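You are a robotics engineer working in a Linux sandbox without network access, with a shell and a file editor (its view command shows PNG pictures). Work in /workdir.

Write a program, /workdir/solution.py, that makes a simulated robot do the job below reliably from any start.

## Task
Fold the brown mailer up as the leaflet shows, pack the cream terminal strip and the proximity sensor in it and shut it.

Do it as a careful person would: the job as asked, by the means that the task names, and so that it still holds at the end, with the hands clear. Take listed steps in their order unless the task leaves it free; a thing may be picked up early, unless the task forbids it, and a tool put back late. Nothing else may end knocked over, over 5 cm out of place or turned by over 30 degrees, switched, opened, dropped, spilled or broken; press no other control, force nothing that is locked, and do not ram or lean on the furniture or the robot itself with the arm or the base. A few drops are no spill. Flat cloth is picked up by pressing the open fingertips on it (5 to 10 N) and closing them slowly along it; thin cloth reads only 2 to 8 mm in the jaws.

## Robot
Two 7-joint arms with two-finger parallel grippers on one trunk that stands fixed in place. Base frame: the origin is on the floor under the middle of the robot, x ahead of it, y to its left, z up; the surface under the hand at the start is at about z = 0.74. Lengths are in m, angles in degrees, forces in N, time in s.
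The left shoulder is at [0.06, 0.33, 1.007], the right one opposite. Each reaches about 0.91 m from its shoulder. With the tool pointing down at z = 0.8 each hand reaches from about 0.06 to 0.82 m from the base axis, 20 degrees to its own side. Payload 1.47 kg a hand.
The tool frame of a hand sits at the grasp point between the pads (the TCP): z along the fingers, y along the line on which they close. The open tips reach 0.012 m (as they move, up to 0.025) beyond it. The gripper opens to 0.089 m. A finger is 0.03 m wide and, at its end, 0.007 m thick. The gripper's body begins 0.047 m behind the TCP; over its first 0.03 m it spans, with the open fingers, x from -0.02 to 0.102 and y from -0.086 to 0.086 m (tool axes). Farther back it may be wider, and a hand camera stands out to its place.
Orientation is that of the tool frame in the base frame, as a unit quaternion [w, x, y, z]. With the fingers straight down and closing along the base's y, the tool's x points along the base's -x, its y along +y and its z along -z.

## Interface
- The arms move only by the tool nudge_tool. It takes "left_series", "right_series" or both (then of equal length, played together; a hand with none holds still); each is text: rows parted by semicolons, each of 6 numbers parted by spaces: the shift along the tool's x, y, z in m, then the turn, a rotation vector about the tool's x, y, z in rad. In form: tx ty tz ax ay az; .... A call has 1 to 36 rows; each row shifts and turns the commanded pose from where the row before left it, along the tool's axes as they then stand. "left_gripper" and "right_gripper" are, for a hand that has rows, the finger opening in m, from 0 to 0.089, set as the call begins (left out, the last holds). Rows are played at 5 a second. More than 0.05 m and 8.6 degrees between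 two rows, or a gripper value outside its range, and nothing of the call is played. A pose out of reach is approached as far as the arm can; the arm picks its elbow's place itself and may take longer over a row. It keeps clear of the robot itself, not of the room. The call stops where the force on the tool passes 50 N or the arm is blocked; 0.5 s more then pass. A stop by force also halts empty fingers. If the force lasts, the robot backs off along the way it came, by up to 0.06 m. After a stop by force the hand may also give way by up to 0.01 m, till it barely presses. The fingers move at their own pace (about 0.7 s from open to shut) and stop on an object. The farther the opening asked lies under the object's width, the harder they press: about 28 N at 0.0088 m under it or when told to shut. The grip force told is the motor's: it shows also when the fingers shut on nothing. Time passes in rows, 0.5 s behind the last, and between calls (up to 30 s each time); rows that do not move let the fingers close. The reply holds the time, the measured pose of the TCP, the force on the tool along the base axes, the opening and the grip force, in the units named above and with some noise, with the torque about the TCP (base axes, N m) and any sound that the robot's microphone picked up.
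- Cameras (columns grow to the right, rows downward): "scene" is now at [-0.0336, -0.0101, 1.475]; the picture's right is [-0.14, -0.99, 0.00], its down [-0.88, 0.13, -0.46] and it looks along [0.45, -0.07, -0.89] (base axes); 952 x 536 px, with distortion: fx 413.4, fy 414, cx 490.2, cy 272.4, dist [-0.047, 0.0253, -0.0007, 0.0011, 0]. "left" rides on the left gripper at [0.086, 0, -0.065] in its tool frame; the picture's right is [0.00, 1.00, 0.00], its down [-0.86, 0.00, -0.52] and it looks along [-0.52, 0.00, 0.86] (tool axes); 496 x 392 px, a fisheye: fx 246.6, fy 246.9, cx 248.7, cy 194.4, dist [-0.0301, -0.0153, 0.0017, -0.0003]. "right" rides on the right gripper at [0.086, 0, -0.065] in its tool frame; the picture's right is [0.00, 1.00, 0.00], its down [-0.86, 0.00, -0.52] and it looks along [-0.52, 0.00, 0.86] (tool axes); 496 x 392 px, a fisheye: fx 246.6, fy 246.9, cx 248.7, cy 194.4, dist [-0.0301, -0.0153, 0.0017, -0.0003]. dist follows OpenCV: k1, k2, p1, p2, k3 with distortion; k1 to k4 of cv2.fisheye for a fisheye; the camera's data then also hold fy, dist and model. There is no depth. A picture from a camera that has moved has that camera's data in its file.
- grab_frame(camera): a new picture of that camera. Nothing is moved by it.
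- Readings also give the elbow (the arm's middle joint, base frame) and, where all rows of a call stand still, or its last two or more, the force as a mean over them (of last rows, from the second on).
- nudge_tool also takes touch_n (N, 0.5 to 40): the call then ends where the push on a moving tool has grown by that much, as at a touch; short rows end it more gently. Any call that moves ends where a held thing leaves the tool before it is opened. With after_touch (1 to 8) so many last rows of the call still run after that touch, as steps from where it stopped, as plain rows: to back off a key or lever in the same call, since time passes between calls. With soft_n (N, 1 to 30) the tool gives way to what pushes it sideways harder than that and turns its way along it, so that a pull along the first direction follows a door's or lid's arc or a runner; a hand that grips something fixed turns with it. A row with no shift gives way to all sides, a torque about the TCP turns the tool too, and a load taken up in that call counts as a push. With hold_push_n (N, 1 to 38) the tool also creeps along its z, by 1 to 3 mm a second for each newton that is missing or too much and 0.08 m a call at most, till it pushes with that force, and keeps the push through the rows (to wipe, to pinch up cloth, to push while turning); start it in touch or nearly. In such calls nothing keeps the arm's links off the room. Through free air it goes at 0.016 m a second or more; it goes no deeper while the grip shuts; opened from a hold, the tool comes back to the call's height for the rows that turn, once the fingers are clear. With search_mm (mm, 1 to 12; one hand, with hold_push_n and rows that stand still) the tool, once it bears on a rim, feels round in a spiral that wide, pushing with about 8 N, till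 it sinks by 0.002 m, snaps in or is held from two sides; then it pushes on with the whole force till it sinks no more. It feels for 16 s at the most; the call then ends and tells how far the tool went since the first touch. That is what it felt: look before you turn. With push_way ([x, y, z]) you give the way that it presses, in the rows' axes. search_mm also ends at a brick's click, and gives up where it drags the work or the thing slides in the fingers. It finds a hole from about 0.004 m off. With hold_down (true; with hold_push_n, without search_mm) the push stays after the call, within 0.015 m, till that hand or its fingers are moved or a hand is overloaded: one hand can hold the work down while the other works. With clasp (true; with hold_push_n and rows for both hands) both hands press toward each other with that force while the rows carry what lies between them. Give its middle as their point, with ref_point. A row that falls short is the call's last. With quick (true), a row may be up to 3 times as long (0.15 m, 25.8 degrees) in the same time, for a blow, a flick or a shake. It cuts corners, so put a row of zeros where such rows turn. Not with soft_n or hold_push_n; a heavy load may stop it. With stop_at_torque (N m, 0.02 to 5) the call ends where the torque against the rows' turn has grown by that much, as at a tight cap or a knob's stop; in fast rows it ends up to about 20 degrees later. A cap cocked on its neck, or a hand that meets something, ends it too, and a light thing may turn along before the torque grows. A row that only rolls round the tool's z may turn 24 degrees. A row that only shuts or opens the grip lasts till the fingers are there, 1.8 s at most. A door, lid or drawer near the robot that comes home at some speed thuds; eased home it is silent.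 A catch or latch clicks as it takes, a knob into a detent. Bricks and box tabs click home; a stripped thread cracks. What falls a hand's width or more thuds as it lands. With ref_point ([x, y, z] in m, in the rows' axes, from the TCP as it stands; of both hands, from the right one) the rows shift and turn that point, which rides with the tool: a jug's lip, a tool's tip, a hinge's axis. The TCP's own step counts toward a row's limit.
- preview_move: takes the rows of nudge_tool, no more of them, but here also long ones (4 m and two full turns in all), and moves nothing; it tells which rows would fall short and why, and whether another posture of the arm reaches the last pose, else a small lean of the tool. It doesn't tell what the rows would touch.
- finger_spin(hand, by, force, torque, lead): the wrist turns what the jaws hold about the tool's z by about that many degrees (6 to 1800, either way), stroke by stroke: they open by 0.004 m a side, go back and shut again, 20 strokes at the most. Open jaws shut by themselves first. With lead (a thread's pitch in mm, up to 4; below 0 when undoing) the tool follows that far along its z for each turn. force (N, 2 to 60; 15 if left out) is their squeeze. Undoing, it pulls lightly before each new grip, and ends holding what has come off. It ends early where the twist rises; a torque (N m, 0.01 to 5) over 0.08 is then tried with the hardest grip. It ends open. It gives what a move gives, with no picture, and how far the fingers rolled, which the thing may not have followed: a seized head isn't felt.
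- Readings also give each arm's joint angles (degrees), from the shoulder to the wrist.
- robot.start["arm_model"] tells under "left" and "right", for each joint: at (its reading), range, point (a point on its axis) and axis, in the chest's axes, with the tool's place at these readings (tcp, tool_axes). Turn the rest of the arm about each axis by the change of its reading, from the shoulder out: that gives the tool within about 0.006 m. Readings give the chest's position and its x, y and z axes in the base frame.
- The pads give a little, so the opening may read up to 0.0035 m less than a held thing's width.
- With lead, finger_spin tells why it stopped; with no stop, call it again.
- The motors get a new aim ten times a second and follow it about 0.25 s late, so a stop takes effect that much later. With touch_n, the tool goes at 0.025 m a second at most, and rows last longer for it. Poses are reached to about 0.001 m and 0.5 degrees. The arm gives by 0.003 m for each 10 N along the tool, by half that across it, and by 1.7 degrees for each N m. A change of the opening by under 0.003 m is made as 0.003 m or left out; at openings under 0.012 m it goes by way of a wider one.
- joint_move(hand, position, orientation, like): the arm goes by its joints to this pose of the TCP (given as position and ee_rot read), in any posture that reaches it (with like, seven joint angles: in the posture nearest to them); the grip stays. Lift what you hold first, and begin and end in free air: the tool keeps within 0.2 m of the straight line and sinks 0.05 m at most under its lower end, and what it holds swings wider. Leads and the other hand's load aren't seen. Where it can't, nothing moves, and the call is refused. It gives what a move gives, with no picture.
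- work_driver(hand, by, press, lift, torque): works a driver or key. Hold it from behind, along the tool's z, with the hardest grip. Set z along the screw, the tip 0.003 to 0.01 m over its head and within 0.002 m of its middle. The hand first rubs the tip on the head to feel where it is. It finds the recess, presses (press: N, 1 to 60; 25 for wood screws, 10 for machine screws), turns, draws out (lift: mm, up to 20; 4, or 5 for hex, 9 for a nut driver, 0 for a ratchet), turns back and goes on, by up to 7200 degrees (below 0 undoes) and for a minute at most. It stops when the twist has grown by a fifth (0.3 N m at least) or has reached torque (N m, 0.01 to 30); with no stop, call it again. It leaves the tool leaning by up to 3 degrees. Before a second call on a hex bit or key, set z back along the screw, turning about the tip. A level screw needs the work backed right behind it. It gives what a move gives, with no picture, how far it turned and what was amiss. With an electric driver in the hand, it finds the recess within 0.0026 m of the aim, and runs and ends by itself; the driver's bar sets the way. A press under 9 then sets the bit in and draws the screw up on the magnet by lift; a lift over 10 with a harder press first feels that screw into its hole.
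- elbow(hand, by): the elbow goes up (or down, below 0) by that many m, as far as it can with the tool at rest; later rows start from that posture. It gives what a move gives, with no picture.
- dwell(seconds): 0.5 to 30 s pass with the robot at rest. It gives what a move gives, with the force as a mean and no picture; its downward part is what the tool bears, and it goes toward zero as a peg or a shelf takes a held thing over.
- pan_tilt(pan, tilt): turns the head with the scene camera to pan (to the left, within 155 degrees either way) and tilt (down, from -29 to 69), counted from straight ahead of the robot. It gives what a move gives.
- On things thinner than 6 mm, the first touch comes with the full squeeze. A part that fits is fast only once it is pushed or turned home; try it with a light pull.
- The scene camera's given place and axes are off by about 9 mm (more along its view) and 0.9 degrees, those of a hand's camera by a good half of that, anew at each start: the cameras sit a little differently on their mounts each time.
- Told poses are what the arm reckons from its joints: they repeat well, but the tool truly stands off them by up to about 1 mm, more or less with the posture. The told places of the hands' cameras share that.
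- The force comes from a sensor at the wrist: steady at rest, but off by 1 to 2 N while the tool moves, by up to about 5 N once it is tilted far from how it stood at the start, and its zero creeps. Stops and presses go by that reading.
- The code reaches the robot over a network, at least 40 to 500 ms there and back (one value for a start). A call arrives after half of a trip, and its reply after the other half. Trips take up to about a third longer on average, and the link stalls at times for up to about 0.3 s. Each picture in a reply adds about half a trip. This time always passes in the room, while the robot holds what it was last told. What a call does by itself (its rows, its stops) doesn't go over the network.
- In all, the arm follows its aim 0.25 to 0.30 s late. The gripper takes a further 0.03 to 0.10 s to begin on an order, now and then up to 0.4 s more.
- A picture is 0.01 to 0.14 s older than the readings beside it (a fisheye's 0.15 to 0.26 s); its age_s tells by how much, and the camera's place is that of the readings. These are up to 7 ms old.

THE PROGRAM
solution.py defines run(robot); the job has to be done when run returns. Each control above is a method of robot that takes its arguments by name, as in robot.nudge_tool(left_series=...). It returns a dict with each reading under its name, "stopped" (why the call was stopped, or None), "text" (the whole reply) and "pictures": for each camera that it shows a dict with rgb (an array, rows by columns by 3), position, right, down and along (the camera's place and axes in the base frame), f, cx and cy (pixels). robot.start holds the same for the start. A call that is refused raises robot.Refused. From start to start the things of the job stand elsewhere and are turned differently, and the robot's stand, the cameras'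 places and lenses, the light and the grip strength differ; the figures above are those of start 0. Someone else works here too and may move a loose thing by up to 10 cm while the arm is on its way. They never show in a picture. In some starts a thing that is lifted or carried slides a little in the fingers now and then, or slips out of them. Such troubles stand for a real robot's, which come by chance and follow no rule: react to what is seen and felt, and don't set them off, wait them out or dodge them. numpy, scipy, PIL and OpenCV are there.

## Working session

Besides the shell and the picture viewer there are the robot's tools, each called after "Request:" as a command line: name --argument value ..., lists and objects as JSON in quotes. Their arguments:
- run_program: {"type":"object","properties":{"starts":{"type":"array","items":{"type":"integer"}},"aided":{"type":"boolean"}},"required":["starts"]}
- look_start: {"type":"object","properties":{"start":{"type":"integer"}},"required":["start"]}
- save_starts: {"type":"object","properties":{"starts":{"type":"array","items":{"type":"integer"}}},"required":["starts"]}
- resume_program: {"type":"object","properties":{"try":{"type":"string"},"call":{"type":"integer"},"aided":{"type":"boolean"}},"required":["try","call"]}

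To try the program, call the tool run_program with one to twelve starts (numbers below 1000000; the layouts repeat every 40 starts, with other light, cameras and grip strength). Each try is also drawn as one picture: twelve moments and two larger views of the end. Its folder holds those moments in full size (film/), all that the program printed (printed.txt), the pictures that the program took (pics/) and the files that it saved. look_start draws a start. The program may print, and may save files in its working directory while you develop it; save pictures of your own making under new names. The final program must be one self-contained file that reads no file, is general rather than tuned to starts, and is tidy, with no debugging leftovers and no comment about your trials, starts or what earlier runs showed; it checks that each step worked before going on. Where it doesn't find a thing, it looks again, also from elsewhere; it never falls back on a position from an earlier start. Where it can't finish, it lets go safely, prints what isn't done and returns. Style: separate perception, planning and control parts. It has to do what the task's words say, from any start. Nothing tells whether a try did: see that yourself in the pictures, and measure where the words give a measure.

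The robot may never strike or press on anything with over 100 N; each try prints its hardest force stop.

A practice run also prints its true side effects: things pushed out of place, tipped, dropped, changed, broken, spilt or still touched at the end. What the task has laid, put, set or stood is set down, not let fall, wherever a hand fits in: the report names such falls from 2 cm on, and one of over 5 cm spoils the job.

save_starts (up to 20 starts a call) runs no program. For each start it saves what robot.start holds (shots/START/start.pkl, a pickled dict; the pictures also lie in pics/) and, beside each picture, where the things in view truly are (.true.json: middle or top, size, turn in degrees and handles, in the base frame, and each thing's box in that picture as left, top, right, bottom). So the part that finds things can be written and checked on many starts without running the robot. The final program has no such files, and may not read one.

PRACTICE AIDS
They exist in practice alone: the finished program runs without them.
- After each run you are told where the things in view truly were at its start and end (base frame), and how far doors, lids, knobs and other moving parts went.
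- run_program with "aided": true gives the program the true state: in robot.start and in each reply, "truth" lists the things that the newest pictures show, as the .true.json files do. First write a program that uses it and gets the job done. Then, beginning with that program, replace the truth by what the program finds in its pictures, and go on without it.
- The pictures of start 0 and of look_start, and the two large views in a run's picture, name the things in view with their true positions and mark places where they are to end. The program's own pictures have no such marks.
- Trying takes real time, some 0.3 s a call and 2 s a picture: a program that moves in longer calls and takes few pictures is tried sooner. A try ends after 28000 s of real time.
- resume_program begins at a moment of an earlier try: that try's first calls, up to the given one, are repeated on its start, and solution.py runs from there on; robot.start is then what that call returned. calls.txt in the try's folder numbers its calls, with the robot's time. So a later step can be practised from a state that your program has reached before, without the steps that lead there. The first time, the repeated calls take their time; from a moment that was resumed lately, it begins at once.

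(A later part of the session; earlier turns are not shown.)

```bash
cd /workdir; cat src/c_perception.py; cat dev/t1.py
```

```text
# ======================================================================================
# Perception
# ======================================================================================

CARD_TINT, TABLE_TINT = 0.05, -0.06
MOUNT_ERROR = {"scene": (6.0, 0.6), "left": (3.5, 0.35), "right": (3.5, 0.35)}


class View:
    """One picture with the camera that took it."""

    def __init__(self, camera, picture):
        self.camera = camera
        self.lens = {key: picture[key] for key in ("f", "fy", "cx", "cy", "dist", "model")}
        self.told = pose_of(1000 * np.asarray(picture["position"]),
                            np.column_stack([picture["right"], picture["down"], picture["along"]]))
        self.rgb = cv2.GaussianBlur(np.asarray(picture["rgb"], np.float32), (0, 0), 0.7)
        self.warmth = self.rgb[..., 0] - self.rgb[..., 2]
        self.tint = self.warmth / (self.rgb.sum(axis=2) + 12)

    def place(self, mount):
        """The camera's pose once the error of its mount (shift, turn) is put right."""
        return self.told @ pose_of(mount[:3], Rotation.from_rotvec(np.radians(mount[3:6])).as_matrix())

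    def project(self, points, mount):
        """Pixels of points; those outside the lens's field go far off the picture."""
        pose, k = self.place(mount), self.lens["dist"]
        x, y, z = np.moveaxis((points - pose[:3, 3]) @ pose[:3, :3], -1, 0)
        radius = np.hypot(x, y) + 1e-9
        angle = np.arctan2(radius, z)
        if self.lens["model"] == "fisheye":
            a2 = np.minimum(angle, 1.4) ** 2
            scale = angle * (1 + a2 * (k[0] + a2 * (k[1] + a2 * (k[2] + a2 * k[3])))) / radius
            u, v = x * scale, y * scale
        else:
            a, b = np.array([x, y]) * np.tan(np.minimum(angle, 1.1)) / radius
            r2 = a * a + b * b
            scale = 1 + r2 * (k[0] + r2 * (k[1] + r2 * k[4]))
            u = a * scale + 2 * k[2] * a * b + k[3] * (r2 + 2 * a * a)
            v = b * scale + k[2] * (r2 + 2 * b * b) + 2 * k[3] * a * b
        return np.stack([u * self.lens["f"] + self.lens["cx"], v * self.lens["fy"] + self.lens["cy"]], axis=-1)


def sample(image, pixels):
    """An image's values at a two-dimensional array of pixels, zero off the image."""
    return cv2.remap(image, pixels.astype(np.float32), None, cv2.INTER_LINEAR)


@dataclass(frozen=True)
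class Plan:
    """A level grid over the table, to see pictures from above."""
    x: float
    y: float
    rows: int
    columns: int
    cell: float

    def points(self, height):
        rows, columns = np.mgrid[:self.rows, :self.columns]
        return np.dstack([*self.place(rows, columns), np.full(rows.shape, TABLE_Z + height)])

    def place(self, row, column):
        return self.x + row * self.cell, self.y + column * self.cell

    def pixels(self, points):
        return ((np.asarray(points)[..., :2] - (self.x, self.y)) / self.cell)[..., ::-1]


WORKSPACE = Plan(0, -760, 270, 380, 4.0)


def fill(shape, loops, zoom=1):
    mask = np.zeros((shape[0] * zoom, shape[1] * zoom), np.uint8)
    for loop in loops:
        cv2.fillPoly(mask, [np.round(16 * (zoom * (loop + 0.5) - 0.5)).astype(np.int32)], 1, shift=4)
    return mask


def disc(radius):
    return cv2.getStructuringElement(cv2.MORPH_ELLIPSE, (2 * radius + 1,) * 2)


class Sight:
    """Finds the mailer by its outline against the table, and learns from it how the cameras sit."""

    def __init__(self):
        self.mounts = {camera: np.zeros(7) for camera in MOUNT_ERROR}

    def from_above(self, view, image, plan=WORKSPACE, height=CARD):
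        return sample(image, view.project(plan.points(height), self.mounts[view.camera]))

    def search_blank(self, view):
        """The flat blank's rough place, or None."""
        tint = self.from_above(view, view.tint)
        evidence = (tint > CARD_TINT).astype(np.float32) - (tint < TABLE_TINT)
        half = 80
        evidence = cv2.copyMakeBorder(evidence, half, half, half, half, cv2.BORDER_CONSTANT)
        patch = Plan(-half * WORKSPACE.cell, -half * WORKSPACE.cell, 2 * half + 1, 2 * half + 1, WORKSPACE.cell)
        best = (0.5, None)
        for yaw in range(-75, 76, 3):
            inside = fill((patch.rows, patch.columns), [patch.pixels(rim) for rim in Mailer(0, 0, yaw).rims((0,))])
            template = 2.0 * inside - cv2.dilate(inside, disc(5))
            match = cv2.matchTemplate(evidence, template.astype(np.float32), cv2.TM_CCORR) / abs(template).sum()
            _, score, _, (column, row) = cv2.minMaxLoc(match)
            if score > best[0]:
                best = (score, Mailer(*WORKSPACE.place(row, column), yaw))
        return best[1]

    def match_outline(self, view, mailer, reach):
        """Pairs points of the mailer's outline with the nearest step from card to table in a picture.

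        Gives the points' numbers, the pixels found, the outward normals and how many points were sought.
        """
        loops = [view.project(rim, self.mounts[view.camera]) for rim in mailer.rims()]
        zoom = 3
        mask = cv2.morphologyEx(fill(view.tint.shape, loops, zoom), cv2.MORPH_CLOSE, disc(2 * zoom)).astype(np.float32)
        pixels = np.vstack(loops)
        along = np.vstack([np.roll(loop, -1, axis=0) - np.roll(loop, 1, axis=0) for loop in loops])
        normals = along[:, ::-1] * (1, -1) / (np.linalg.norm(along, axis=1, keepdims=True) + 1e-9)

        def beside(offsets):
            return pixels[:, None] + normals[:, None] * np.asarray(offsets)[:, None]

        covered = sample(mask, zoom * (beside([-4, -2, -0.6, 0.6, 2, 4]) + 0.5) - 0.5) > 0.5
        outward = covered[:, 1:3].all(axis=1) & ~covered[:, 3:].any(axis=1)
        inward = covered[:, 3:5].all(axis=1) & ~covered[:, :3].any(axis=1)
        in_picture = ((pixels > 4) & (pixels < np.array(view.tint.shape[::-1]) - 5)).all(axis=1)
        normals[inward] *= -1
        numbers = np.flatnonzero((outward | inward) & in_picture)
        pixels, normals = pixels[numbers], normals[numbers]
        if not len(numbers):
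            return numbers, pixels, normals, 0

        offsets = np.arange(-reach - 3, reach + 3.1, 0.5)
        tint, warmth = sample(view.tint, beside(offsets)), sample(view.warmth, beside(offsets))
        before, after = slice(0, -11), slice(11, None)
        middle = (warmth[:, before] + warmth[:, after]) / 2
        first, second = warmth[:, 5:-6] - middle, warmth[:, 6:-5] - middle
        steps = (tint[:, before] > CARD_TINT) & (tint[:, after] < TABLE_TINT) & (first >= 0) & (second < 0)
        places = offsets[5:-6] + 0.5 * first / np.maximum(first - second, 1e-6)
        nearest = np.where(steps, abs(places), np.inf).argmin(axis=1)
        rows = np.arange(len(numbers))
        found = steps[rows, nearest]
        hits = pixels + normals * places[rows, nearest][:, None]
        return numbers[found], hits[found], normals[found], len(numbers)

    def fit(self, views, mailer, slack=10.0, creases=(), calibrate=False, reaches=(16, 8, 4, 2)):
        """Fits the mailer's place, the named creases and, if asked, the cameras' mounts to pictures.

        Gives the mailer and, for each picture, the share of its outline that lies where it is seen.
        """
        cameras = sorted({view.camera for view in views}) if calibrate else []
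        prior = np.r_[mailer.x, mailer.y, mailer.yaw, [mailer.folds.get(name, 0) for name in creases], np.zeros(7 * len(cameras))]
        spread = np.concatenate([[slack, slack, slack / 2], np.full(len(creases), 10.0)]
                                + [np.r_[np.repeat(MOUNT_ERROR[camera], 3), 0.5] for camera in cameras])

        def unpack(values):
            mounts = dict(zip(cameras, values[3 + len(creases):].reshape(-1, 7)))
            return Mailer(*values[:3], {**mailer.folds, **dict(zip(creases, values[3:]))}), {**self.mounts, **mounts}

        def misses(values, matches):
            guess, mounts = unpack(values)
            points = np.vstack(guess.rims())
            return [((view.project(points[numbers], mounts[view.camera]) - hits) * normals).sum(axis=1) + mounts[view.camera][6]
                    for view, (numbers, hits, normals, _) in zip(views, matches)]

        values = prior.copy()
        for reach in reaches:
            matches = [self.match_outline(view, unpack(values)[0], reach) for view in views]
            for _ in range(3):
                weights = 0.5 / np.sqrt(1 + (np.concatenate(misses(values, matches)) / (reach / 4)) ** 2)
                values = least_squares(lambda v: np.r_[weights * np.concatenate(misses(v, matches)), (v - prior) / spread],
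                                       values, method="lm", x_scale=spread, max_nfev=2 * len(values) + 4).x
            self.mounts = unpack(values)[1]
        shares = [np.sum(abs(miss) < 1.5) / max(match[3], 1) for miss, match in zip(misses(values, matches), matches)]
        return unpack(values)[0], shares
import pickle,json,glob,time
exec(''.join(open('/workdir/src/'+f).read() for f in ('a_geometry.py','b_mailer.py','c_perception.py')))
np.set_printoptions(suppress=True,precision=2,linewidth=200)
def truth(n):
    T={}
    for f in glob.glob(f'/workdir/shots/{n}/pics/*.true.json'):
        d=json.load(open(f))
        for t in (d if isinstance(d,list) else d.get('things',d)): T[t['name']]=t
    return T
def overlay(S,view,m,zoom=2):
    im=cv2.resize((255*(view.rgb[...,::-1]/255)**.7).astype(np.uint8),None,fx=zoom,fy=zoom,interpolation=cv2.INTER_CUBIC)
    nums,hits,nor,n=S.match_outline(view,m,3)
    for rim in m.rims((1.5,)):
        cv2.polylines(im,[np.round(16*(zoom*(view.project(rim,S.mounts[view.camera])+.5)-.5)).astype(np.int32)],True,(0,255,255),1,cv2.LINE_AA,4)
    for h in hits: cv2.circle(im,tuple(np.round(zoom*(h+.5)-.5).astype(int).tolist()),1,(0,0,255),-1)
    return im
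```

```bash
cd /workdir; cat dev/lib0.py; cut -c1-220 dev/lib1.py; cat dev/lib2.py
```

```text
import re, pickle
import numpy as np, cv2
from scipy.spatial.transform import Rotation as Rot
np.set_printoptions(suppress=True, precision=1, linewidth=200)

def quat_to_R(q):
    return Rot.from_quat([q[1], q[2], q[3], q[0]]).as_matrix()
def R_to_quat(R):
    x, y, z, w = Rot.from_matrix(R).as_quat(); return [float(w), float(x), float(y), float(z)]
def unit(v):
    v = np.asarray(v, float); return v / np.linalg.norm(v)
def frame(z, x):
    z = unit(z); x = np.asarray(x, float); x = unit(x - z * (x @ z)); return np.column_stack([x, np.cross(z, x), z])
def turn(axis, deg):
    a = np.radians(deg); x, y, z = axis
    K = np.array([[0, -z, y], [z, 0, -x], [-y, x, 0]], float)
    return np.eye(3) + np.sin(a) * K + (1 - np.cos(a)) * K @ K
def rx(d): return turn((1, 0, 0), d)
def ry(d): return turn((0, 1, 0), d)
def rz(d): return turn((0, 0, 1), d)
def rotvec(R): return Rot.from_matrix(R).as_rotvec()
DOWN = np.diag([-1., 1, -1])

class Kin:
    REST = np.array([-30., 0, 0, 110, 0, 70, 0])
    def __init__(s, start, h):
        m = start['arm_model'][h]
        C = np.array(start['chest axes']).T; c = np.array(start['chest position'])
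        s.at = np.array(m['at']); s.lim = np.array(m['range'])
        s.pt = np.array(m['point']) @ C.T + c
        s.ax = np.array([unit(C @ a) for a in m['axis']])
        s.tcp = C @ m['tcp'] + c
        s.R0 = Rot.from_matrix(C @ np.array(m['tool_axes']).T).as_matrix()
    def fk(s, q):
        R = np.eye(3); t = np.zeros(3); P = []; A = []
        for i in range(7):
            P.append(R @ s.pt[i] + t); A.append(R @ s.ax[i])
            Ri = turn(s.ax[i], q[i] - s.at[i])
            t = t + R @ (s.pt[i] - Ri @ s.pt[i]); R = R @ Ri
        return R @ s.tcp + t, R @ s.R0, np.array(P), np.array(A)
    def ik(s, p, R, q0, rest=None, W=np.array([.3, 1, 1, .2, .6, .2, .02]), iters=80):
        q = np.array(q0, float)
        for k in range(iters):
            t, Q, P, A = s.fk(q)
            e = np.r_[p - t, 0.3 * rotvec(R @ Q.T)]
            J = np.vstack([np.cross(A, t - P).T, 0.3 * A.T])
            Ji = J.T @ np.linalg.inv(J @ J.T + 1e-5 * np.eye(6))
            d = Ji @ e
            if rest is not None and k < iters - 8:
                d += (np.eye(7) - Ji @ J) @ (0.5 * W * np.radians(rest - q))
            d = np.degrees(d); d *= min(1, 15 / max(1e-9, abs(d).max()))
            q = np.clip(q + d, s.lim[:, 0] + 2, s.lim[:, 1] - 2)
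            if rest is None and np.linalg.norm(e) < 1e-5: break
        t, Q, _, _ = s.fk(q)
        return q, np.linalg.norm(np.r_[p - t, 0.3 * rotvec(R @ Q.T)])
    def posture(s, p, R):
        best = None
        for j7 in (-110, 0, 110):
            q0 = s.REST.copy(); q0[6] = j7
            q, e = s.ik(p, R, q0, s.REST)
            c = 1e4 * e + np.abs(q - s.REST)[:6].sum() * 0.01 + max(0, abs(q[6]) - 140) * .1
            if best is None or c < best[0]: best = c, q, e
        return best[1]

KNOWN = re.compile(r'^(time_s|chest|head pan|(left|right)_(position|ee_rot|wrist|opening|finger|joint|elbow)|(left|right)_mean|(left|right)_still|stops so far|(left|right) joints allow)')
class Rig:
    def __init__(s, robot):
        s.r = robot; s.last = robot.start; s.quiet = False
        st = robot.start if 'arm_model' in robot.start else pickle.loads(MODEL)
        s.kin = {h: Kin(st, h) for h in ('left', 'right')}
        s.cmd = {h: s.pose(h) for h in ('left', 'right')}
    def pose(s, h):
        return np.array(s.last[h + '_position']), quat_to_R(s.last[h + '_ee_rot'])
    def F(s, h): return np.array(s.last[h + '_wrist_force'])
    def take(s, rep):
        s.last = rep
        for l in rep['text'].split('\n'):
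            if not KNOWN.match(l) and 'as much as was asked' not in l: print('   !', l)
        return rep
    def log(s, h):
        p, R = s.pose(h); c, C = s.cmd[h]
        if not s.quiet: print('  ', h[0], 'err', (p - c) * 1000, '%.1f' % np.degrees(np.linalg.norm(rotvec(R.T @ C))), 'F', s.F(h), 'q', np.round(s.last[h + '_joint angles']).astype(int), 'o %.1f' % (1000 * s.last[h + '_opening']))
    def jump(s, h, pose, like=None):
        q = s.kin[h].posture(*pose) if like is None else like
        s.take(s.r.joint_move(hand=h, position=[float(v) for v in pose[0]], orientation=R_to_quat(pose[1]), like=[float(v) for v in q]))
        s.cmd[h] = pose; s.log(h); return s.last
    def path(s, h, wps, step, rot):
        p, R = s.cmd[h]; out = []
        for q, Q in wps:
            q = np.asarray(q, float); rv = rotvec(R.T @ Q)
            n = max(1, int(np.ceil(max(np.linalg.norm(q - p) / step, np.degrees(np.linalg.norm(rv)) / rot) - 1e-6)))
            out += [(p + (q - p) * i / n, R @ Rot.from_rotvec(rv * i / n).as_matrix()) for i in range(1, n + 1)]
            p, R = q, Q
        return out
    def play(s, paths, grips={}, **kw):
        n = max(len(v) for v in paths.values())
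        paths = {h: v + [v[-1]] * (n - len(v)) for h, v in paths.items()}
        for i in range(0, n, 36):
            a = {}; seq = {}
            for h, v in paths.items():
                seq[h] = [s.cmd[h]] + v[i:i + 36]
                a[h + '_series'] = '; '.join(' '.join('%.6f' % x for x in np.r_[R.T @ (q - p), rotvec(R.T @ Q)]) for (p, R), (q, Q) in zip(seq[h], seq[h][1:]))
                if grips.get(h) is not None: a[h + '_gripper'] = grips[h]
            rep = s.take(s.r.nudge_tool(**a, **kw))
            for h in paths:
                s.cmd[h] = seq[h][-1]
                if h + ' hand out of reach' in rep['text']: s.cmd[h] = s.pose(h)
                if rep['stopped']:
                    m = re.search(r'row (\d+)', rep['stopped'])
                    if m and 'line' in rep['stopped']:
                        (p, R), (q, Q) = seq[h][int(m[1]) - 1], seq[h][int(m[1])]
                        d = q - p; t = (s.pose(h)[0] - p) @ d / max(d @ d, 1e-12)
                        s.cmd[h] = p + t * d, R @ Rot.from_rotvec(rotvec(R.T @ Q) * np.clip(t, -1, 1)).as_matrix()
                    else: s.cmd[h] = s.pose(h)
            if rep['stopped']: break
        for h in paths: s.log(h)
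        return s.last
    def go(s, h, wps, grip=None, step=0.03, rot=7, **kw):
        return s.play({h: s.path(h, wps, step, rot)}, {h: grip}, **kw)
    def shift(s, h, d, **kw):
        p, R = s.cmd[h]
        return s.go(h, [(p + np.asarray(d), R)], **kw)
    def grip(s, h, o): return s.play({h: [s.cmd[h]] * 2}, {h: o})
    def wait(s, t=0.5): return s.take(s.r.dwell(seconds=t))
    def snap(s, cam, name):
        rep = s.r.grab_frame(camera=cam)
        pic = rep['pictures'][cam]
        pickle.dump((pic, {k: v for k, v in rep.items() if k != 'pictures'}, {k: v for k, v in s.last.items() if k != 'pictures'}), open(name + '.pkl', 'wb'))
        cv2.imwrite(name + '.png', pic['rgb'][..., ::-1])
        return rep
SHORT = {'front wall':'F','back wall':'B','left front ear':'lfe','right front ear':'rfe','left back ear':'lbe','right back ear':'rbe','left outer wall':'lo','right outer wall':'ro','left wall top':'lt','right wall top':'
def tr(rep):
    return {t['name']: t for t in rep.get('truth', [])}
def show(rep, tag=''):
    T = tr(rep); m = T.get('brown mailer')
    print(tag, 't=%s' % rep.get('time_s'), (m['centre'], m['yaw'], m['tilt']) if m else None, ' '.join('%s=%.0f' % (v, T['brown mailer ' + k]['now']) for k, v in SHORT.items() if 'brown mailer ' + k in T))
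class Frame:
    def __init__(s, rep):
        m = tr(rep)['brown mailer']
        s.o = np.array([m['centre'][0], m['centre'][1], 0.74]); s.R = rz(m['yaw'] + 90)
    def P(s, x, y, z): return s.o + s.R @ np.array([x, y, z]) / 1000.
    def tip(s, p, R, L=0.024):
        R = s.R @ R
        return s.P(*p) - L * R[:, 2], R
RL = rz(-90) @ DOWN
RR = rz(90) @ DOWN
def tipof(g, M, h, L=0.024, cmd=False):
    p, R = g.cmd[h] if cmd else g.pose(h)
    return M.R.T @ (p + L * R[:, 2] - M.o) * 1000
def hold(g, M, h, x, y, R, f=0.005):
    g.go(h, [M.tip((x, y, 20), R)])
    g.go(h, [M.tip((x, y, -2), R)], step=0.003, touch_n=3)
    g.shift(h, [0, 0, -f])
def tiplen(o):
    # linkage: radius 55 mm
    return 0.0245 + (np.sqrt(0.055**2 - (o / 2 - 0.009)**2) - np.sqrt(0.055**2 - 0.009**2))
def at(M, p, R, off):
    R = M.R @ R
    return M.P(*p) - R @ np.asarray(off), R
def where(g, M, h, off):
    p, R = g.pose(h)
    return M.R.T @ (p + R @ np.asarray(off) - M.o) * 1000
def hold(g, M, h, x, y, R, f=15, z=3):
    g.go(h, [M.tip((x, y, z + 17), R)])
    g.go(h, [M.tip((x, y, z - 5), R)], step=0.003, touch_n=3)
    way = [float(v) for v in g.cmd[h][1].T @ [0, 0, -1]]
    g.play({h: [g.cmd[h]] * 6}, hold_push_n=f, push_way=way, hold_down=True)
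    g.cmd[h] = g.pose(h)
MODEL = b'\x80\x04\x95[\x07\x00\x00\x00\x00\x00\x00}\x94(\x8c\tarm_model\x94}\x94(\x8c\x04left\x94}\x94(\x8c\x02at\x94]\x94(G@F1\xeb\x85\x1e\xb8RG\xc02\x0f\\(\xf5\xc2\x8fG\xc0\x1fG\xae\x14z\xe1HG@]\xc6fffffG\xc0\x03\xc2\
def hold(g, M, h, x, y, R, f=15, z=3, bias=(0, 0)):
    g.go(h, [M.tip((x, y, z + 17), R)])
    g.go(h, [M.tip((x, y, z - 5), R)], step=0.003, touch_n=3)
    way = [float(v) for v in g.cmd[h][1].T @ [0, 0, -1]]
    g.play({h: [g.cmd[h]] * 5}, hold_push_n=f, push_way=way, hold_down=True)
    want = M.R @ np.r_[bias, 0]
    for i in range(3):
        d = (g.F(h) - want) * [1, 1, 0]
        if np.linalg.norm(d) < 2: break
        p, R = g.cmd[h]
        g.play({h: [(p + d / 4000, R)] * 4}, hold_push_n=f, push_way=way, hold_down=True)
    g.cmd[h] = g.pose(h)

HAND = {1: 'left', -1: 'right'}
def OUT(s): return rz(-90 * s) @ DOWN
def cs(a): return np.cos(np.radians(a)), np.sin(np.radians(a))
def way_of(g, M, h, d): return [float(v) for v in g.cmd[h][1].T @ M.R @ unit(d)]
def ang(rep):
    T = tr(rep); return {v: T['brown mailer ' + k]['now'] for k, v in SHORT.items() if 'brown mailer ' + k in T}
def note(g, M, tag, h=None, off=(0, 0, .0245), keys=None):
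    A = ang(g.last); m = tr(g.last).get('brown mailer')
    s = '%-8s' % tag
    if h: s += ' p%s f%s' % (where(g, M, h, off), M.R.T @ g.F(h))
    if m: s += ' c%s y%.0f t%.0f' % (M.R.T @ (np.array(m['centre']) - M.o) * 1000, m['yaw'] + 90, m['tilt'])
    print(s, ' '.join('%s=%.1f' % (k, v) for k, v in A.items() if (k in keys if keys else abs(v) > 1.5)))
PIV = {'front wall': (-56.5, 0), 'back wall': (56.5, 0), 'left outer wall': (0, 93.3), 'right outer wall': (0, -93.3)}
def locate(g):
    T = tr(g.r.grab_frame(camera='scene'))
    a, b = [], []
    for k, v in PIV.items():
        if 'brown mailer ' + k in T: a.append(v); b.append(T['brown mailer ' + k]['pivot'][:2])
    if 'brown mailer' in T: a.append((0, 0)); b.append(T['brown mailer']['centre'][:2])
    a = np.array(a) / 1000; b = np.array(b); a0 = a - a.mean(0); b0 = b - b.mean(0)
    yaw = np.degrees(np.arctan2((a0[:, 0] * b0[:, 1] - a0[:, 1] * b0[:, 0]).sum(), (a0 * b0).sum()))
    if len(a) < 4:
        ax = [np.degrees(np.arctan2(T['brown mailer ' + k]['axis'][1], T['brown mailer ' + k]['axis'][0])) - d for k, d in (('front wall', 90), ('back wall', -90), ('left outer wall', 0), ('right outer wall', 180)) if 'brown mailer ' + k in T]
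        yaw = np.mean([(v + 180) % 360 - 180 for v in ax])
    M = Frame.__new__(Frame); M.R = rz(yaw); M.o = np.r_[b.mean(0) - M.R[:2, :2] @ a.mean(0), 0.74]
    M.ang = {v: T['brown mailer ' + k]['now'] for k, v in SHORT.items() if 'brown mailer ' + k in T}
    print('locate', M.o[:2] * 1000, '%.1f' % yaw, len(a), ' '.join('%s=%.1f' % (k, v) for k, v in M.ang.items() if abs(v) > 1.5))
    return M
TIP = (0, 0, .0245)
def lin(a, b, step): return np.linspace(a, b, int(np.ceil(abs(b - a) / step)) + 1)[1:]
def unhold(g, h, d=0.03):
    p, R = g.pose(h); g.cmd[h] = p, R
    g.go(h, [(p - R[:, 2] * d, R)])
def sync(g, h): g.cmd[h] = g.pose(h)
def unhold(g, h, d=0.03):
    sync(g, h); p, R = g.cmd[h]
    g.go(h, [(p - R[:, 2] * d, R)] ); sync(g, h)
```

```bash
cd /workdir; for f in s1 s2 s3 s4 s5; do echo "# $f"; cat dev/$f.py; done; cat dev/geo.py
```

```text
# s1

def lift_base(g, M, s=1):
    A, B = HAND[s], HAND[-s]
    o = 0.04
    g.grip(B, 0); g.grip(A, o)
    H = rx(s * 20) @ ry(32) @ OUT(-s)
    W = ry(-5) @ OUT(s); off = [0, -s * o / 2, tiplen(o)]
    y = s * 26
    g.jump(B, M.tip((100, -s * 40, 130), H))
    g.jump(A, at(M, (-125, y, 100), W, off))
    hold(g, M, B, 97, s * 10, H, 25, z=8)
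    note(g, M, 'held', B)
    g.go(A, [at(M, (-124, y, 12), W, off)])
    g.go(A, [at(M, (-124, y, -5), W, off)], step=0.002, touch_n=2)
    z0 = where(g, M, A, off)[2]
    g.go(A, [at(M, (-117.5, y, z0 + .3), W, off)], step=0.002)
    N = 5
    g.play({A: [g.cmd[A]] * 5}, hold_push_n=N, push_way=way_of(g, M, A, (1, 0, 0))); note(g, M, 'seat', A, off)
    def pt(a, r=173.5):
        c, sn = cs(a); return M.R @ np.array([-r * c, 0, r * sn]) / 1000
    for a0, a1, n in ((0, 10, 10), (10, 24, 11), (24, 38, 10), (38, 52, 10), (52, 66, 10)):
        p, R = g.cmd[A]; c, sn = cs((a0 + a1) / 2 + 4)
        g.play({A: [(p + pt(a) - pt(a0), R) for a in np.linspace(a0, a1, n + 1)[1:]]}, hold_push_n=N, push_way=way_of(g, M, A, (c, 0, -sn)))
        note(g, M, 'up %d' % a1, A, off)
    p, R = g.cmd[A]; c, sn = cs(58)
    g.play({A: [(p + pt(a) - pt(66), R) for a in np.linspace(66, 46, 10)[1:]]}, hold_push_n=3, push_way=way_of(g, M, A, (c, 0, -sn))); note(g, M, 'back', A, off)
    g.cmd[A] = g.pose(A)
    g.shift(A, M.R @ [-0.02, 0, 0.005]); note(g, M, 'free', A, off)
# s2

def over_front(g, M, s, top=141):
    A = HAND[s]; o = 0.04
    W = rx(-s * 10) @ ry(-5) @ OUT(s); off = [0, -s * o / 2, tiplen(o)]; y = -s * 18
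    def pt(a, r=46):
        c, sn = cs(a); return at(M, (-56.5 - max(r * c, 61 * c) - 1.5 * sn, y, 1.5 + r * sn - 1.5 * c), W, off)
    g.go(A, [at(M, (-108, y, 90), W, off), at(M, (-108, y, 34), W, off)], grip=o)
    g.play({A: [pt(a) for a in lin(45, top, 4)] + [pt(top)] * 2}); note(g, M, 'front', A, off)
    g.wait(14); note(g, M, 'w', A, off)
    g.play({A: [pt(a) for a in lin(top, 90, 5)] + [at(M, (-72, y, 50), W, off), at(M, (-75, y, 75), W, off), at(M, (-75, y, 100), W, off)]}); note(g, M, 'rest', A, off)

def over_back(g, M, s, top=141):
    A = HAND[s]; y = s * 0
    def pt(a, r, lean, t=8):
        c, sn = cs(a); return at(M, (56.5 + r * c + t * sn, y, 1.5 + r * sn - min(t * c, 4 * c)), rx(-s * 10) @ ry(lean) @ OUT(s), TIP)
    W = rx(-s * 10) @ OUT(s)
    def edge(a, lean):
        c, sn = cs(a); return at(M, (56.5 + 229.5 * c + 13, y, 229.5 * sn - 26), rx(-s * 10) @ ry(lean) @ OUT(s), TIP)
    g.go(A, [at(M, (-75, y, 250), W, TIP), at(M, (215, y, 250), W, TIP), edge(46, 0)], grip=0)
    g.play({A: [edge(a, max(0, a - 70) / 2) for a in lin(46, 100, 3)]}); note(g, M, 'edge', A)
    g.go(A, [pt(106, 180, 24), pt(106, 120, 24)], step=0.008); note(g, M, 'mid', A)
    g.go(A, [pt(106, 52, 24)], step=0.008); note(g, M, 'low', A)
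    g.play({A: [pt(a, 52, 24 - (a - 106) / 2, 8 - (a - 106) / 12) for a in lin(106, top, 3)]}); note(g, M, 'top', A)
    g.wait(14); note(g, M, 'w', A)
    g.play({A: [pt(a, 52, 24 - (a - 106) / 2, 8 - (a - 106) / 12) for a in lin(top, 106, 4)] + [pt(a, 52 + (106 - a), 24 + (106 - a) * .7) for a in lin(106, 76, 4)]}); note(g, M, 'rest', A)
# s3

def pinch_front(g, M, s, y=25, lean=20, be=90):
    A = HAND[s]
    def pin(be, r):
        c, sn = cs(be); return at(M, (-56.5 - r * c, s * y, 1.5 + r * sn), ry(be - 90) @ rx(-s * lean) @ OUT(s), TIP)
    f = M.ang.get('F', 83)
    g.go(A, [pin(f, 110)], grip=0.03)
    g.go(A, [pin(f, 30)], step=0.015)
    g.grip(A, 0); note(g, M, 'pinch', A)
    g.go(A, [pin(be, 29.5)], rot=3); note(g, M, 'hold', A)
    return pin

def fold_ear(g, M, s, e, top=140):
    # e=-1 front, +1 back
    A = HAND[s]
    def pt(a, r=38):
        c, sn = cs(a)
        fore = e * (10 - 25 * np.clip(a, 0, 140) / 140)
        R = ry(fore) @ rx(-s * 30) @ OUT(s)
        n = np.array([e * c, s * sn, 0])
        t = 1.5 + abs(n @ R[:, 0]) * 15 + abs(n @ R[:, 1]) * 7
        p = np.array([e * (56.5 - r * sn), s * (90 + r * c), 17]) + t * n
        return at(M, p, R, TIP)
    p, R = pt(-25)
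    out = M.R @ [0, s * .05, .04]
    g.go(A, [(p + out + [0, 0, .03], R), (p + out, R)], grip=0)
    g.go(A, [(p, R)], step=.015, touch_n=6); note(g, M, 'behind', A)
    a0 = -25
    for a1 in (45, 90, top):
        g.play({A: [pt(a) for a in lin(a0, a1, 6)]}, touch_n=12); note(g, M, 'ear %d' % a1, A); a0 = a1
    g.wait(12); note(g, M, 'w', A)
    g.play({A: [pt(a) for a in lin(top, 55, 8)]}); note(g, M, 'rest', A)
    g.shift(A, out + [0, 0, .03])

def carry(g, M, s, o, yaw):
    A = HAND[s]; p, R = g.cmd[A]
    N = Frame.__new__(Frame); N.o = np.r_[o, 0.74]; N.R = rz(yaw)
    T = N.R @ M.R.T; up = np.array([0, 0, .003])
    q = N.o + T @ (p - M.o)
    g.go(A, [(p + up, R), (q + up, T @ R), (q, T @ R)], step=0.01, rot=3); note(g, N, 'carried', A)
    return N
# s4

def SIDE(s, lean, yaw=0, pitch=0): return rz(s * yaw) @ rx(-s * lean) @ ry(-pitch) @ DOWN
CORN = np.array([(x, y, z) for x in (-15, 15) for y, z in ((-4, 0), (4, 0), (-7, -4), (7, -4))], float)
def ear_pose(M, s, e, a, R, wall, r=30, z=26):
    c, sn = cs(a); W = ry(e * (90 - wall))
    n = W @ [e * c, s * sn, 0]; d = W @ [-e * sn, s * c, 0]
    t = 1.5 - (CORN @ R.T @ n).min()
    return at(M, np.array([e * 56.5, 0, 1.5]) + W @ [0, s * 90, z] + r * d + t * n, R, TIP)
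def fold_ear(g, M, s, e, wall, top=148):
    A = HAND[s]; R = SIDE(s, 55, 15 if e > 0 else 0)
    pt = lambda a: ear_pose(M, s, e, a, R, wall)
    p, Q = pt(-20); out = M.R @ [0, s * .05, .02]
    g.go(A, [(p + out, Q), (p, Q)], grip=0, step=.02); note(g, M, 'behind', A)
    g.play({A: [pt(a) for a in lin(-20, top, 6)]}); note(g, M, 'ear', A)
    g.wait(12); note(g, M, 'w', A)
    g.play({A: [pt(a) for a in lin(top, 70, 8)]}); note(g, M, 'rest', A)
    g.shift(A, M.R @ [0, s * .06, .02])


def rolled(M, s, pose, a, y=140):
    c = M.P(0, -s * y, 3); T = M.R @ rx(s * a) @ M.R.T
    return c + T @ (pose[0] - c), T @ pose[1]
def pinch_tuck(g, M, s, b):
    A = HAND[s]
    def pin(be, r, y=40):
        c, sn = cs(be); return at(M, (56.5 + r * c, s * y, 1.5 + r * sn), ry(90 - be) @ rx(-s * 20) @ OUT(s), TIP)
    g.go(A, [at(M, (-40, s * 40, 270), rx(-s * 20) @ OUT(s), TIP), pin(b, 265)], grip=0.07)
    g.go(A, [pin(b, 200)], step=.015)
    g.grip(A, 0); note(g, M, 'pinch', A)
    g.play({A: [pin(a, 200) for a in lin(b, 91, 2)]})
    g.shift(A, [0, 0, -.002]); note(g, M, 'press', A)
def raise_side(g, M, s, piv=140, roll=9):
    A, B = HAND[s], HAND[-s]
    fing = lambda y, z, lean: at(M, (-5, s * y, z), SIDE(s, lean, 0, 10), TIP)
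    g.go(A, [fing(250, 70, 55), fing(250, 30, 55)], grip=0); base = g.cmd[B]
    g.play({B: [rolled(M, s, base, a, piv) for a in lin(0, roll, 1.5)]}); note(g, M, 'rolled', B)
    g.go(A, [fing(196, 32, 55), fing(194, 45, 55)], step=.01)
    g.play({B: [rolled(M, s, base, a, piv) for a in lin(roll, 0, 1.5)]}); note(g, M, 'back', B)
    g.go(A, [fing(172, 77, 55), fing(140, 98, 50)], step=.008); note(g, M, 'arc', A)
def roll_in(g, M, s):
    A = HAND[s]
    def jaw(y, z, lean, o): return at(M, (-5, s * y, z), SIDE(s, lean, 0, 10), [0, -s * o / 2, tiplen(o)])
    o = .06
    g.go(A, [jaw(142, 98, 50, o)], grip=o, step=.006)
    g.go(A, [jaw(97, 110, 42, o), jaw(68, 104, 34, o), jaw(50, 88, 27, o), jaw(42, 68, 20, o)], step=.006); note(g, M, 'flat', A)
    g.wait(10); note(g, M, 'w', A)
    for o, y, z, lean in ((.06, 41, 52, 18), (.05, 48, 40, 12), (.035, 61, 28, 6), (.022, 74, 20, 0), (.004, 88, 21, 0)):
        g.go(A, [jaw(y, z, lean, o)], grip=o, step=.004); note(g, M, 'roll %.0f' % (1000 * g.last[A + '_opening']), A)
    for i in range(2):
        g.grip(A, .018); g.grip(A, .004); g.wait(1); note(g, M, 'sq %.1f' % (1000 * g.last[A + '_opening']), A)
        if g.last[A + '_opening'] < .0105: break
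    g.grip(A, .022); note(g, M, 'open', A)
    P = lambda z: at(M, (0, s * 89.8, z), SIDE(s, 0, 0, 10), TIP)
    g.go(A, [P(85)]); g.grip(A, 0); note(g, M, 'above', A)
    g.go(A, [P(60)], step=.002, touch_n=20); note(g, M, 'top', A)
    g.go(A, [P(100)]); sync(g, A); note(g, M, 'away', A)
# s5

def WING(s, lean=78): return rx(-s * lean) @ OUT(-s)
FC = np.array([(x, y, z) for x in (-15, 15) for y, z in ((0, 0), (4, 0), (7, -4))], float)
def wing_pose(M, s, a, o, r=40, z=123):
    c, sn = cs(a); R = WING(s)
    d = np.array([-sn, s * c, 0]); n = np.array([c, s * sn, 0])
    t = 1.5 - ((FC * [1, s, 1]) @ R.T @ n).min()
    return at(M, np.array([56.5, s * 82, z]) + r * d + t * n, R, [0, s * o / 2, tiplen(o)])
def fold_wing(g, M, s):
    A = HAND[s]; o = .056
    p, R = wing_pose(M, s, -20, o)
    g.grip(A, o)
    g.jump(A, (p + M.R @ [0, s * .07, .05], R)); print(g.last[A + '_joint angles'])
    g.go(A, [(p + M.R @ [0, s * .04, .0], R), (p, R)]); note(g, M, 'behind', A, keys=KL)
    a0 = -20
    for a1 in (20, 60, 100, 135):
        g.play({A: [wing_pose(M, s, a, o) for a in lin(a0, a1, 5)]}); note(g, M, 'wing %d' % a1, A, keys=KL); a0 = a1
    for o, x in ((.036, 50), (.02, 52), (.003, 55)):
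        g.go(A, [at(M, (x, s * 48, 123), R0(M, s), [0, 0, tiplen(o)])], grip=o, step=.005); note(g, M, 'sq %.1f' % (1000 * g.last[A + '_opening']), A, keys=KL)
def R0(M, s): return WING(s)
KL = ('B', 'lid', 'tuck', 'lw', 'rw')
HINGE = np.array([56.5, 0, 64.3])
def about_lid(M, pose, a):
    c = M.P(*HINGE); T = M.R @ ry(-a) @ M.R.T
    return c + T @ (pose[0] - c), T @ pose[1]
def tuck_pose(M, s, l, t, o, pitch, r=43, y=15):
    R = ry(-pitch) @ OUT(s); c, sn = cs(l); T = HINGE + 109.7 * np.array([-sn, 0, c]) + [0, s * y, 0]
    c, sn = cs(l + t); d = np.array([-sn, 0, c]); n = np.array([c, 0, sn])
    k = 1.5 - ((FC * [1, -s, 1]) @ R.T @ n).min()
    return at(M, T + r * d + k * n, R, [0, -s * o / 2, tiplen(o)])
def leave_wing(g, M, s, l=0):
    A = HAND[s]
    P = lambda x, y, o: about_lid(M, at(M, (x, s * y, 123 + (y - 48) * .2), WING(s), [0, 0, tiplen(o)]), l)
    g.go(A, [P(50, 50, .024)], grip=.024)
    g.go(A, [P(50, 110, .024), P(55, 160, .024)], step=.01); note(g, M, 'left wing', A, keys=KL)
def tuck_pinch(M, s, t, r=46, y=50, lean=86, flip=-1):
    T = HINGE + [0, s * y, 109.7]; c, sn = cs(t)
    return at(M, T + r * np.array([-sn, 0, c]), ry(-t) @ rx(-s * lean) @ OUT(-s * flip), TIP)
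def lid_press(M, s, l, r=95, y=35, lean=25):
    c, sn = cs(l)
    return at(M, HINGE + [0, s * y, 0] + r * np.array([-sn, 0, c]) + 1.5 * np.array([c, 0, sn]) + [0, 0, 3], SIDE(s, lean, 0, l - 90 + 0), TIP)
import numpy as np, cv2
exec(open('/workdir/dev/lib0.py').read().split('class Kin')[0])
def _side(s):
    n = 'l' if s > 0 else 'r'
    m = lambda P: [(x, s * y) for x, y in P]
    return {
     n + 'fe': ('F', (0, s * 90), (s, 0), m([(-59.5, 90), (-59.5, 140), (-99, 140), (-113, 117), (-116, 90)])),
     n + 'be': ('B', (0, s * 90), (s, 0), m([(59.5, 90), (59.5, 140), (99, 140), (113, 117), (116, 90)])),
     n + 'o': ('base', (0, s * 93.3), (s, 0), m([(-56, 93.3), (56, 93.3), (56, 156.3), (-56, 156.3)])),
     n + 't': (n + 'o', (0, s * 156.3), (s, 0), m([(-54, 156.3), (54, 156.3), (54, 163.2), (-54, 163.2)])),
     n + 'i': (n + 't', (0, s * 163.2), (s, 0), m([(-52, 163.2), (52, 163.2), (49, 223), (-49, 223)])),
     n + 'w': ('lid', (0, s * 82), (s, 0), m([(123, 82), (220, 82), (202, 134), (158, 134)]))}
PAN = {'base': (None, None, None, [(-56.5, -93.3), (56.5, -93.3), (56.5, 93.3), (-56.5, 93.3)]),
       'F': ('base', (-56.5, 0), (0, 1), [(-56.5, -90), (-117.3, -90), (-117.3, 90), (-56.5, 90)]),
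       'B': ('base', (56.5, 0), (0, -1), [(56.5, -90), (119.3, -90), (119.3, 90), (56.5, 90)]),
       'lid': ('B', (119.3, 0), (0, -1), [(119.3, -82), (229, -82), (229, 82), (119.3, 82)]),
       'tuck': ('lid', (229, 0), (0, -1), [(229, -78), (275, -78), (286, -66), (286, 66), (275, 78), (229, 78)]),
       **_side(1), **_side(-1)}
def poses(A, base=None):
    T = {'base': base or (np.eye(3), np.zeros(3))}
    for k, (par, pv, ax, _) in PAN.items():
        if par:
            R, t = T[par]; Q = turn((*ax, 0), A.get(k, 0)); c = np.array([*pv, 1.5])
            T[k] = R @ Q, t + R @ (c - Q @ c)
    return T
def _box(x, y, z, st=3.):
    g = [np.linspace(a, b, int(abs(b - a) / st) + 2) for a, b in (x, y, z)]
    G = np.stack(np.meshgrid(*g, indexing='ij'), -1); m = np.ones(G.shape[:3], bool); m[1:-1, 1:-1, 1:-1] = False
    return G[m]
def _prism(poly, ax, w, st=3.):
    out = []
    for a, b in zip(poly, poly[1:] + poly[:1]):
        a, b = np.array(a, float), np.array(b, float)
        for u in np.linspace(0, 1, int(np.linalg.norm(b - a) / st) + 2):
            p = a + u * (b - a)
            for v in np.linspace(-w, w, int(2 * w / st) + 2): out.append((p[0], v, p[1]) if ax == 'y' else (v, p[0], p[1]))
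    return np.array(out)
def _cyl(r, z0, z1):
    return np.array([(r * np.cos(a), r * np.sin(a), z) for a in np.linspace(0, 6.28, 48) for z in np.arange(z0, z1, 5.)])
def tipl(o): return 24.5 + (np.sqrt(55**2 - (o / 2 - 9)**2) - np.sqrt(55**2 - 81))
_G = {}
def gripper(o):
    if o in _G: return _G[o]
    L = tipl(o); h = o / 2; u = o / 89.
    f = _prism([(h, L), (h + 4, L), (h + 7, L - 4), (h + 7, L - 10), (h + 12.5, L - 10), (h + 12.5, L - 40), (h, L - 40)], 'x', 15, 2.)
    el = (50 + 36 * np.sin(u * 1.5), -36 - 28 * u ** 1.5)
    k = _prism([(h + 2, L - 40), (h + 13, L - 40), (h + 24, L - 54 + 4 * u), el, (el[0], el[1] - 11), (45, -47 - 30 * u), (8 + 25 * u, -47)], 'x', 14)
    mir = np.array([1, -1, 1])
    _G[o] = {'f+': f, 'f-': f * mir, 'link': np.vstack([k, k * mir]),
        'body': np.vstack([_box((-25, 25), (-50, 50), (-47, -80), 4), _box((-33, 33), (-50, 50), (-80, -150), 5)]),
        'block': _box((-57, -32), (-19, 19), (-118, -77)),
        'cam': np.vstack([_prism([(70, -73), (88, -63), (95, -63), (109, -85), (89, -96)], 'y', 20), _prism([(35, -123), (80, -94), (74, -85), (35, -110)], 'y', 15)]),
        'wrist': np.vstack([_cyl(40, -192, -150), _cyl(46, -290, -192)])}
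    return _G[o]
def pdist(P, poly):
    poly = np.array(poly, float); q = P[:, :2]; d = np.full(len(P), 1e9); ins = np.ones(len(P), bool)
    e = np.roll(poly, -1, 0) - poly; sg = np.sign((poly[:, 0] * e[:, 1] - poly[:, 1] * e[:, 0]).sum())
    for a, v in zip(poly, e):
        w = q - a; t = np.clip(w @ v / (v @ v), 0, 1); d = np.minimum(d, np.linalg.norm(w - t[:, None] * v, axis=1))
        ins &= sg * (v[0] * w[:, 1] - v[1] * w[:, 0]) >= 0
    dz = abs(P[:, 2] - 1.5) - 1.5
    return np.where(ins, dz, np.hypot(d, np.maximum(dz, 0)))
def world(tcp, R, o): return {k: v @ R.T + tcp for k, v in gripper(o).items()}
def clear(tcp, R, o, A, n=4, base=None, other=None):
    T = poses(A, base); out = []
    for k, P in world(tcp, R, o).items():
        out.append((P[:, 2].min(), k, 'table', P[P[:, 2].argmin()]))
        for name, (Q, t) in T.items():
            d = pdist((P - t) @ Q, PAN[name][3]); i = d.argmin(); out.append((d[i], k, name, P[i]))
        if other is not None:
            from scipy.spatial import cKDTree
            d = cKDTree(np.vstack(list(world(*other).values()))).query(P)[0]; out.append((d.min(), k, 'other', P[d.argmin()]))
    out.sort(key=lambda v: v[0]); return out[:n]
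def say(tag, c): print(tag, ' | '.join('%s-%s %.0f @%s' % (k, n, d, np.round(p).astype(int)) if i == 0 else '%s-%s %.0f' % (k, n, d) for i, (d, k, n, p) in enumerate(c)))
def OUT(s): return rz(-90 * s) @ DOWN
def cs(a): return np.cos(np.radians(a)), np.sin(np.radians(a))
def tcp(p, R, off=(0, 0, 24.5)): return np.array(p, float) - R @ np.array(off, float)
def draw(name, scenes):
    rows = []
    for A, hands in scenes:
        ims = []
        for ex, ey in (((0, -1, 0), (-1, 0, 0)), ((0, -1, 0), (0, 0, -1)), ((1, 0, 0), (0, 0, -1))):
            im = np.full((400, 480, 3), 255, np.uint8); B = np.array([ex, ey]).T; c = np.array([240, 200 if ey[2] == 0 else 380])
            for h in hands:
                for k, P in world(*h).items():
                    q = (P @ B + c).astype(int); q = q[(q[:, 0] >= 0) & (q[:, 0] < 480) & (q[:, 1] >= 0) & (q[:, 1] < 400)]; im[q[:, 1], q[:, 0]] = (90, 90, 90) if k[0] != 'f' else (200, 0, 0)
            for k, (Q, t) in poses(A).items():
                P = np.c_[PAN[k][3], np.full(len(PAN[k][3]), 1.5)] @ Q.T + t
                cv2.polylines(im, [(P @ B + c).astype(np.int32)], True, (0, 100, 200), 1, cv2.LINE_AA)
            ims.append(im)
        rows.append(np.hstack(ims))
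    cv2.imwrite(name, np.vstack(rows))
```

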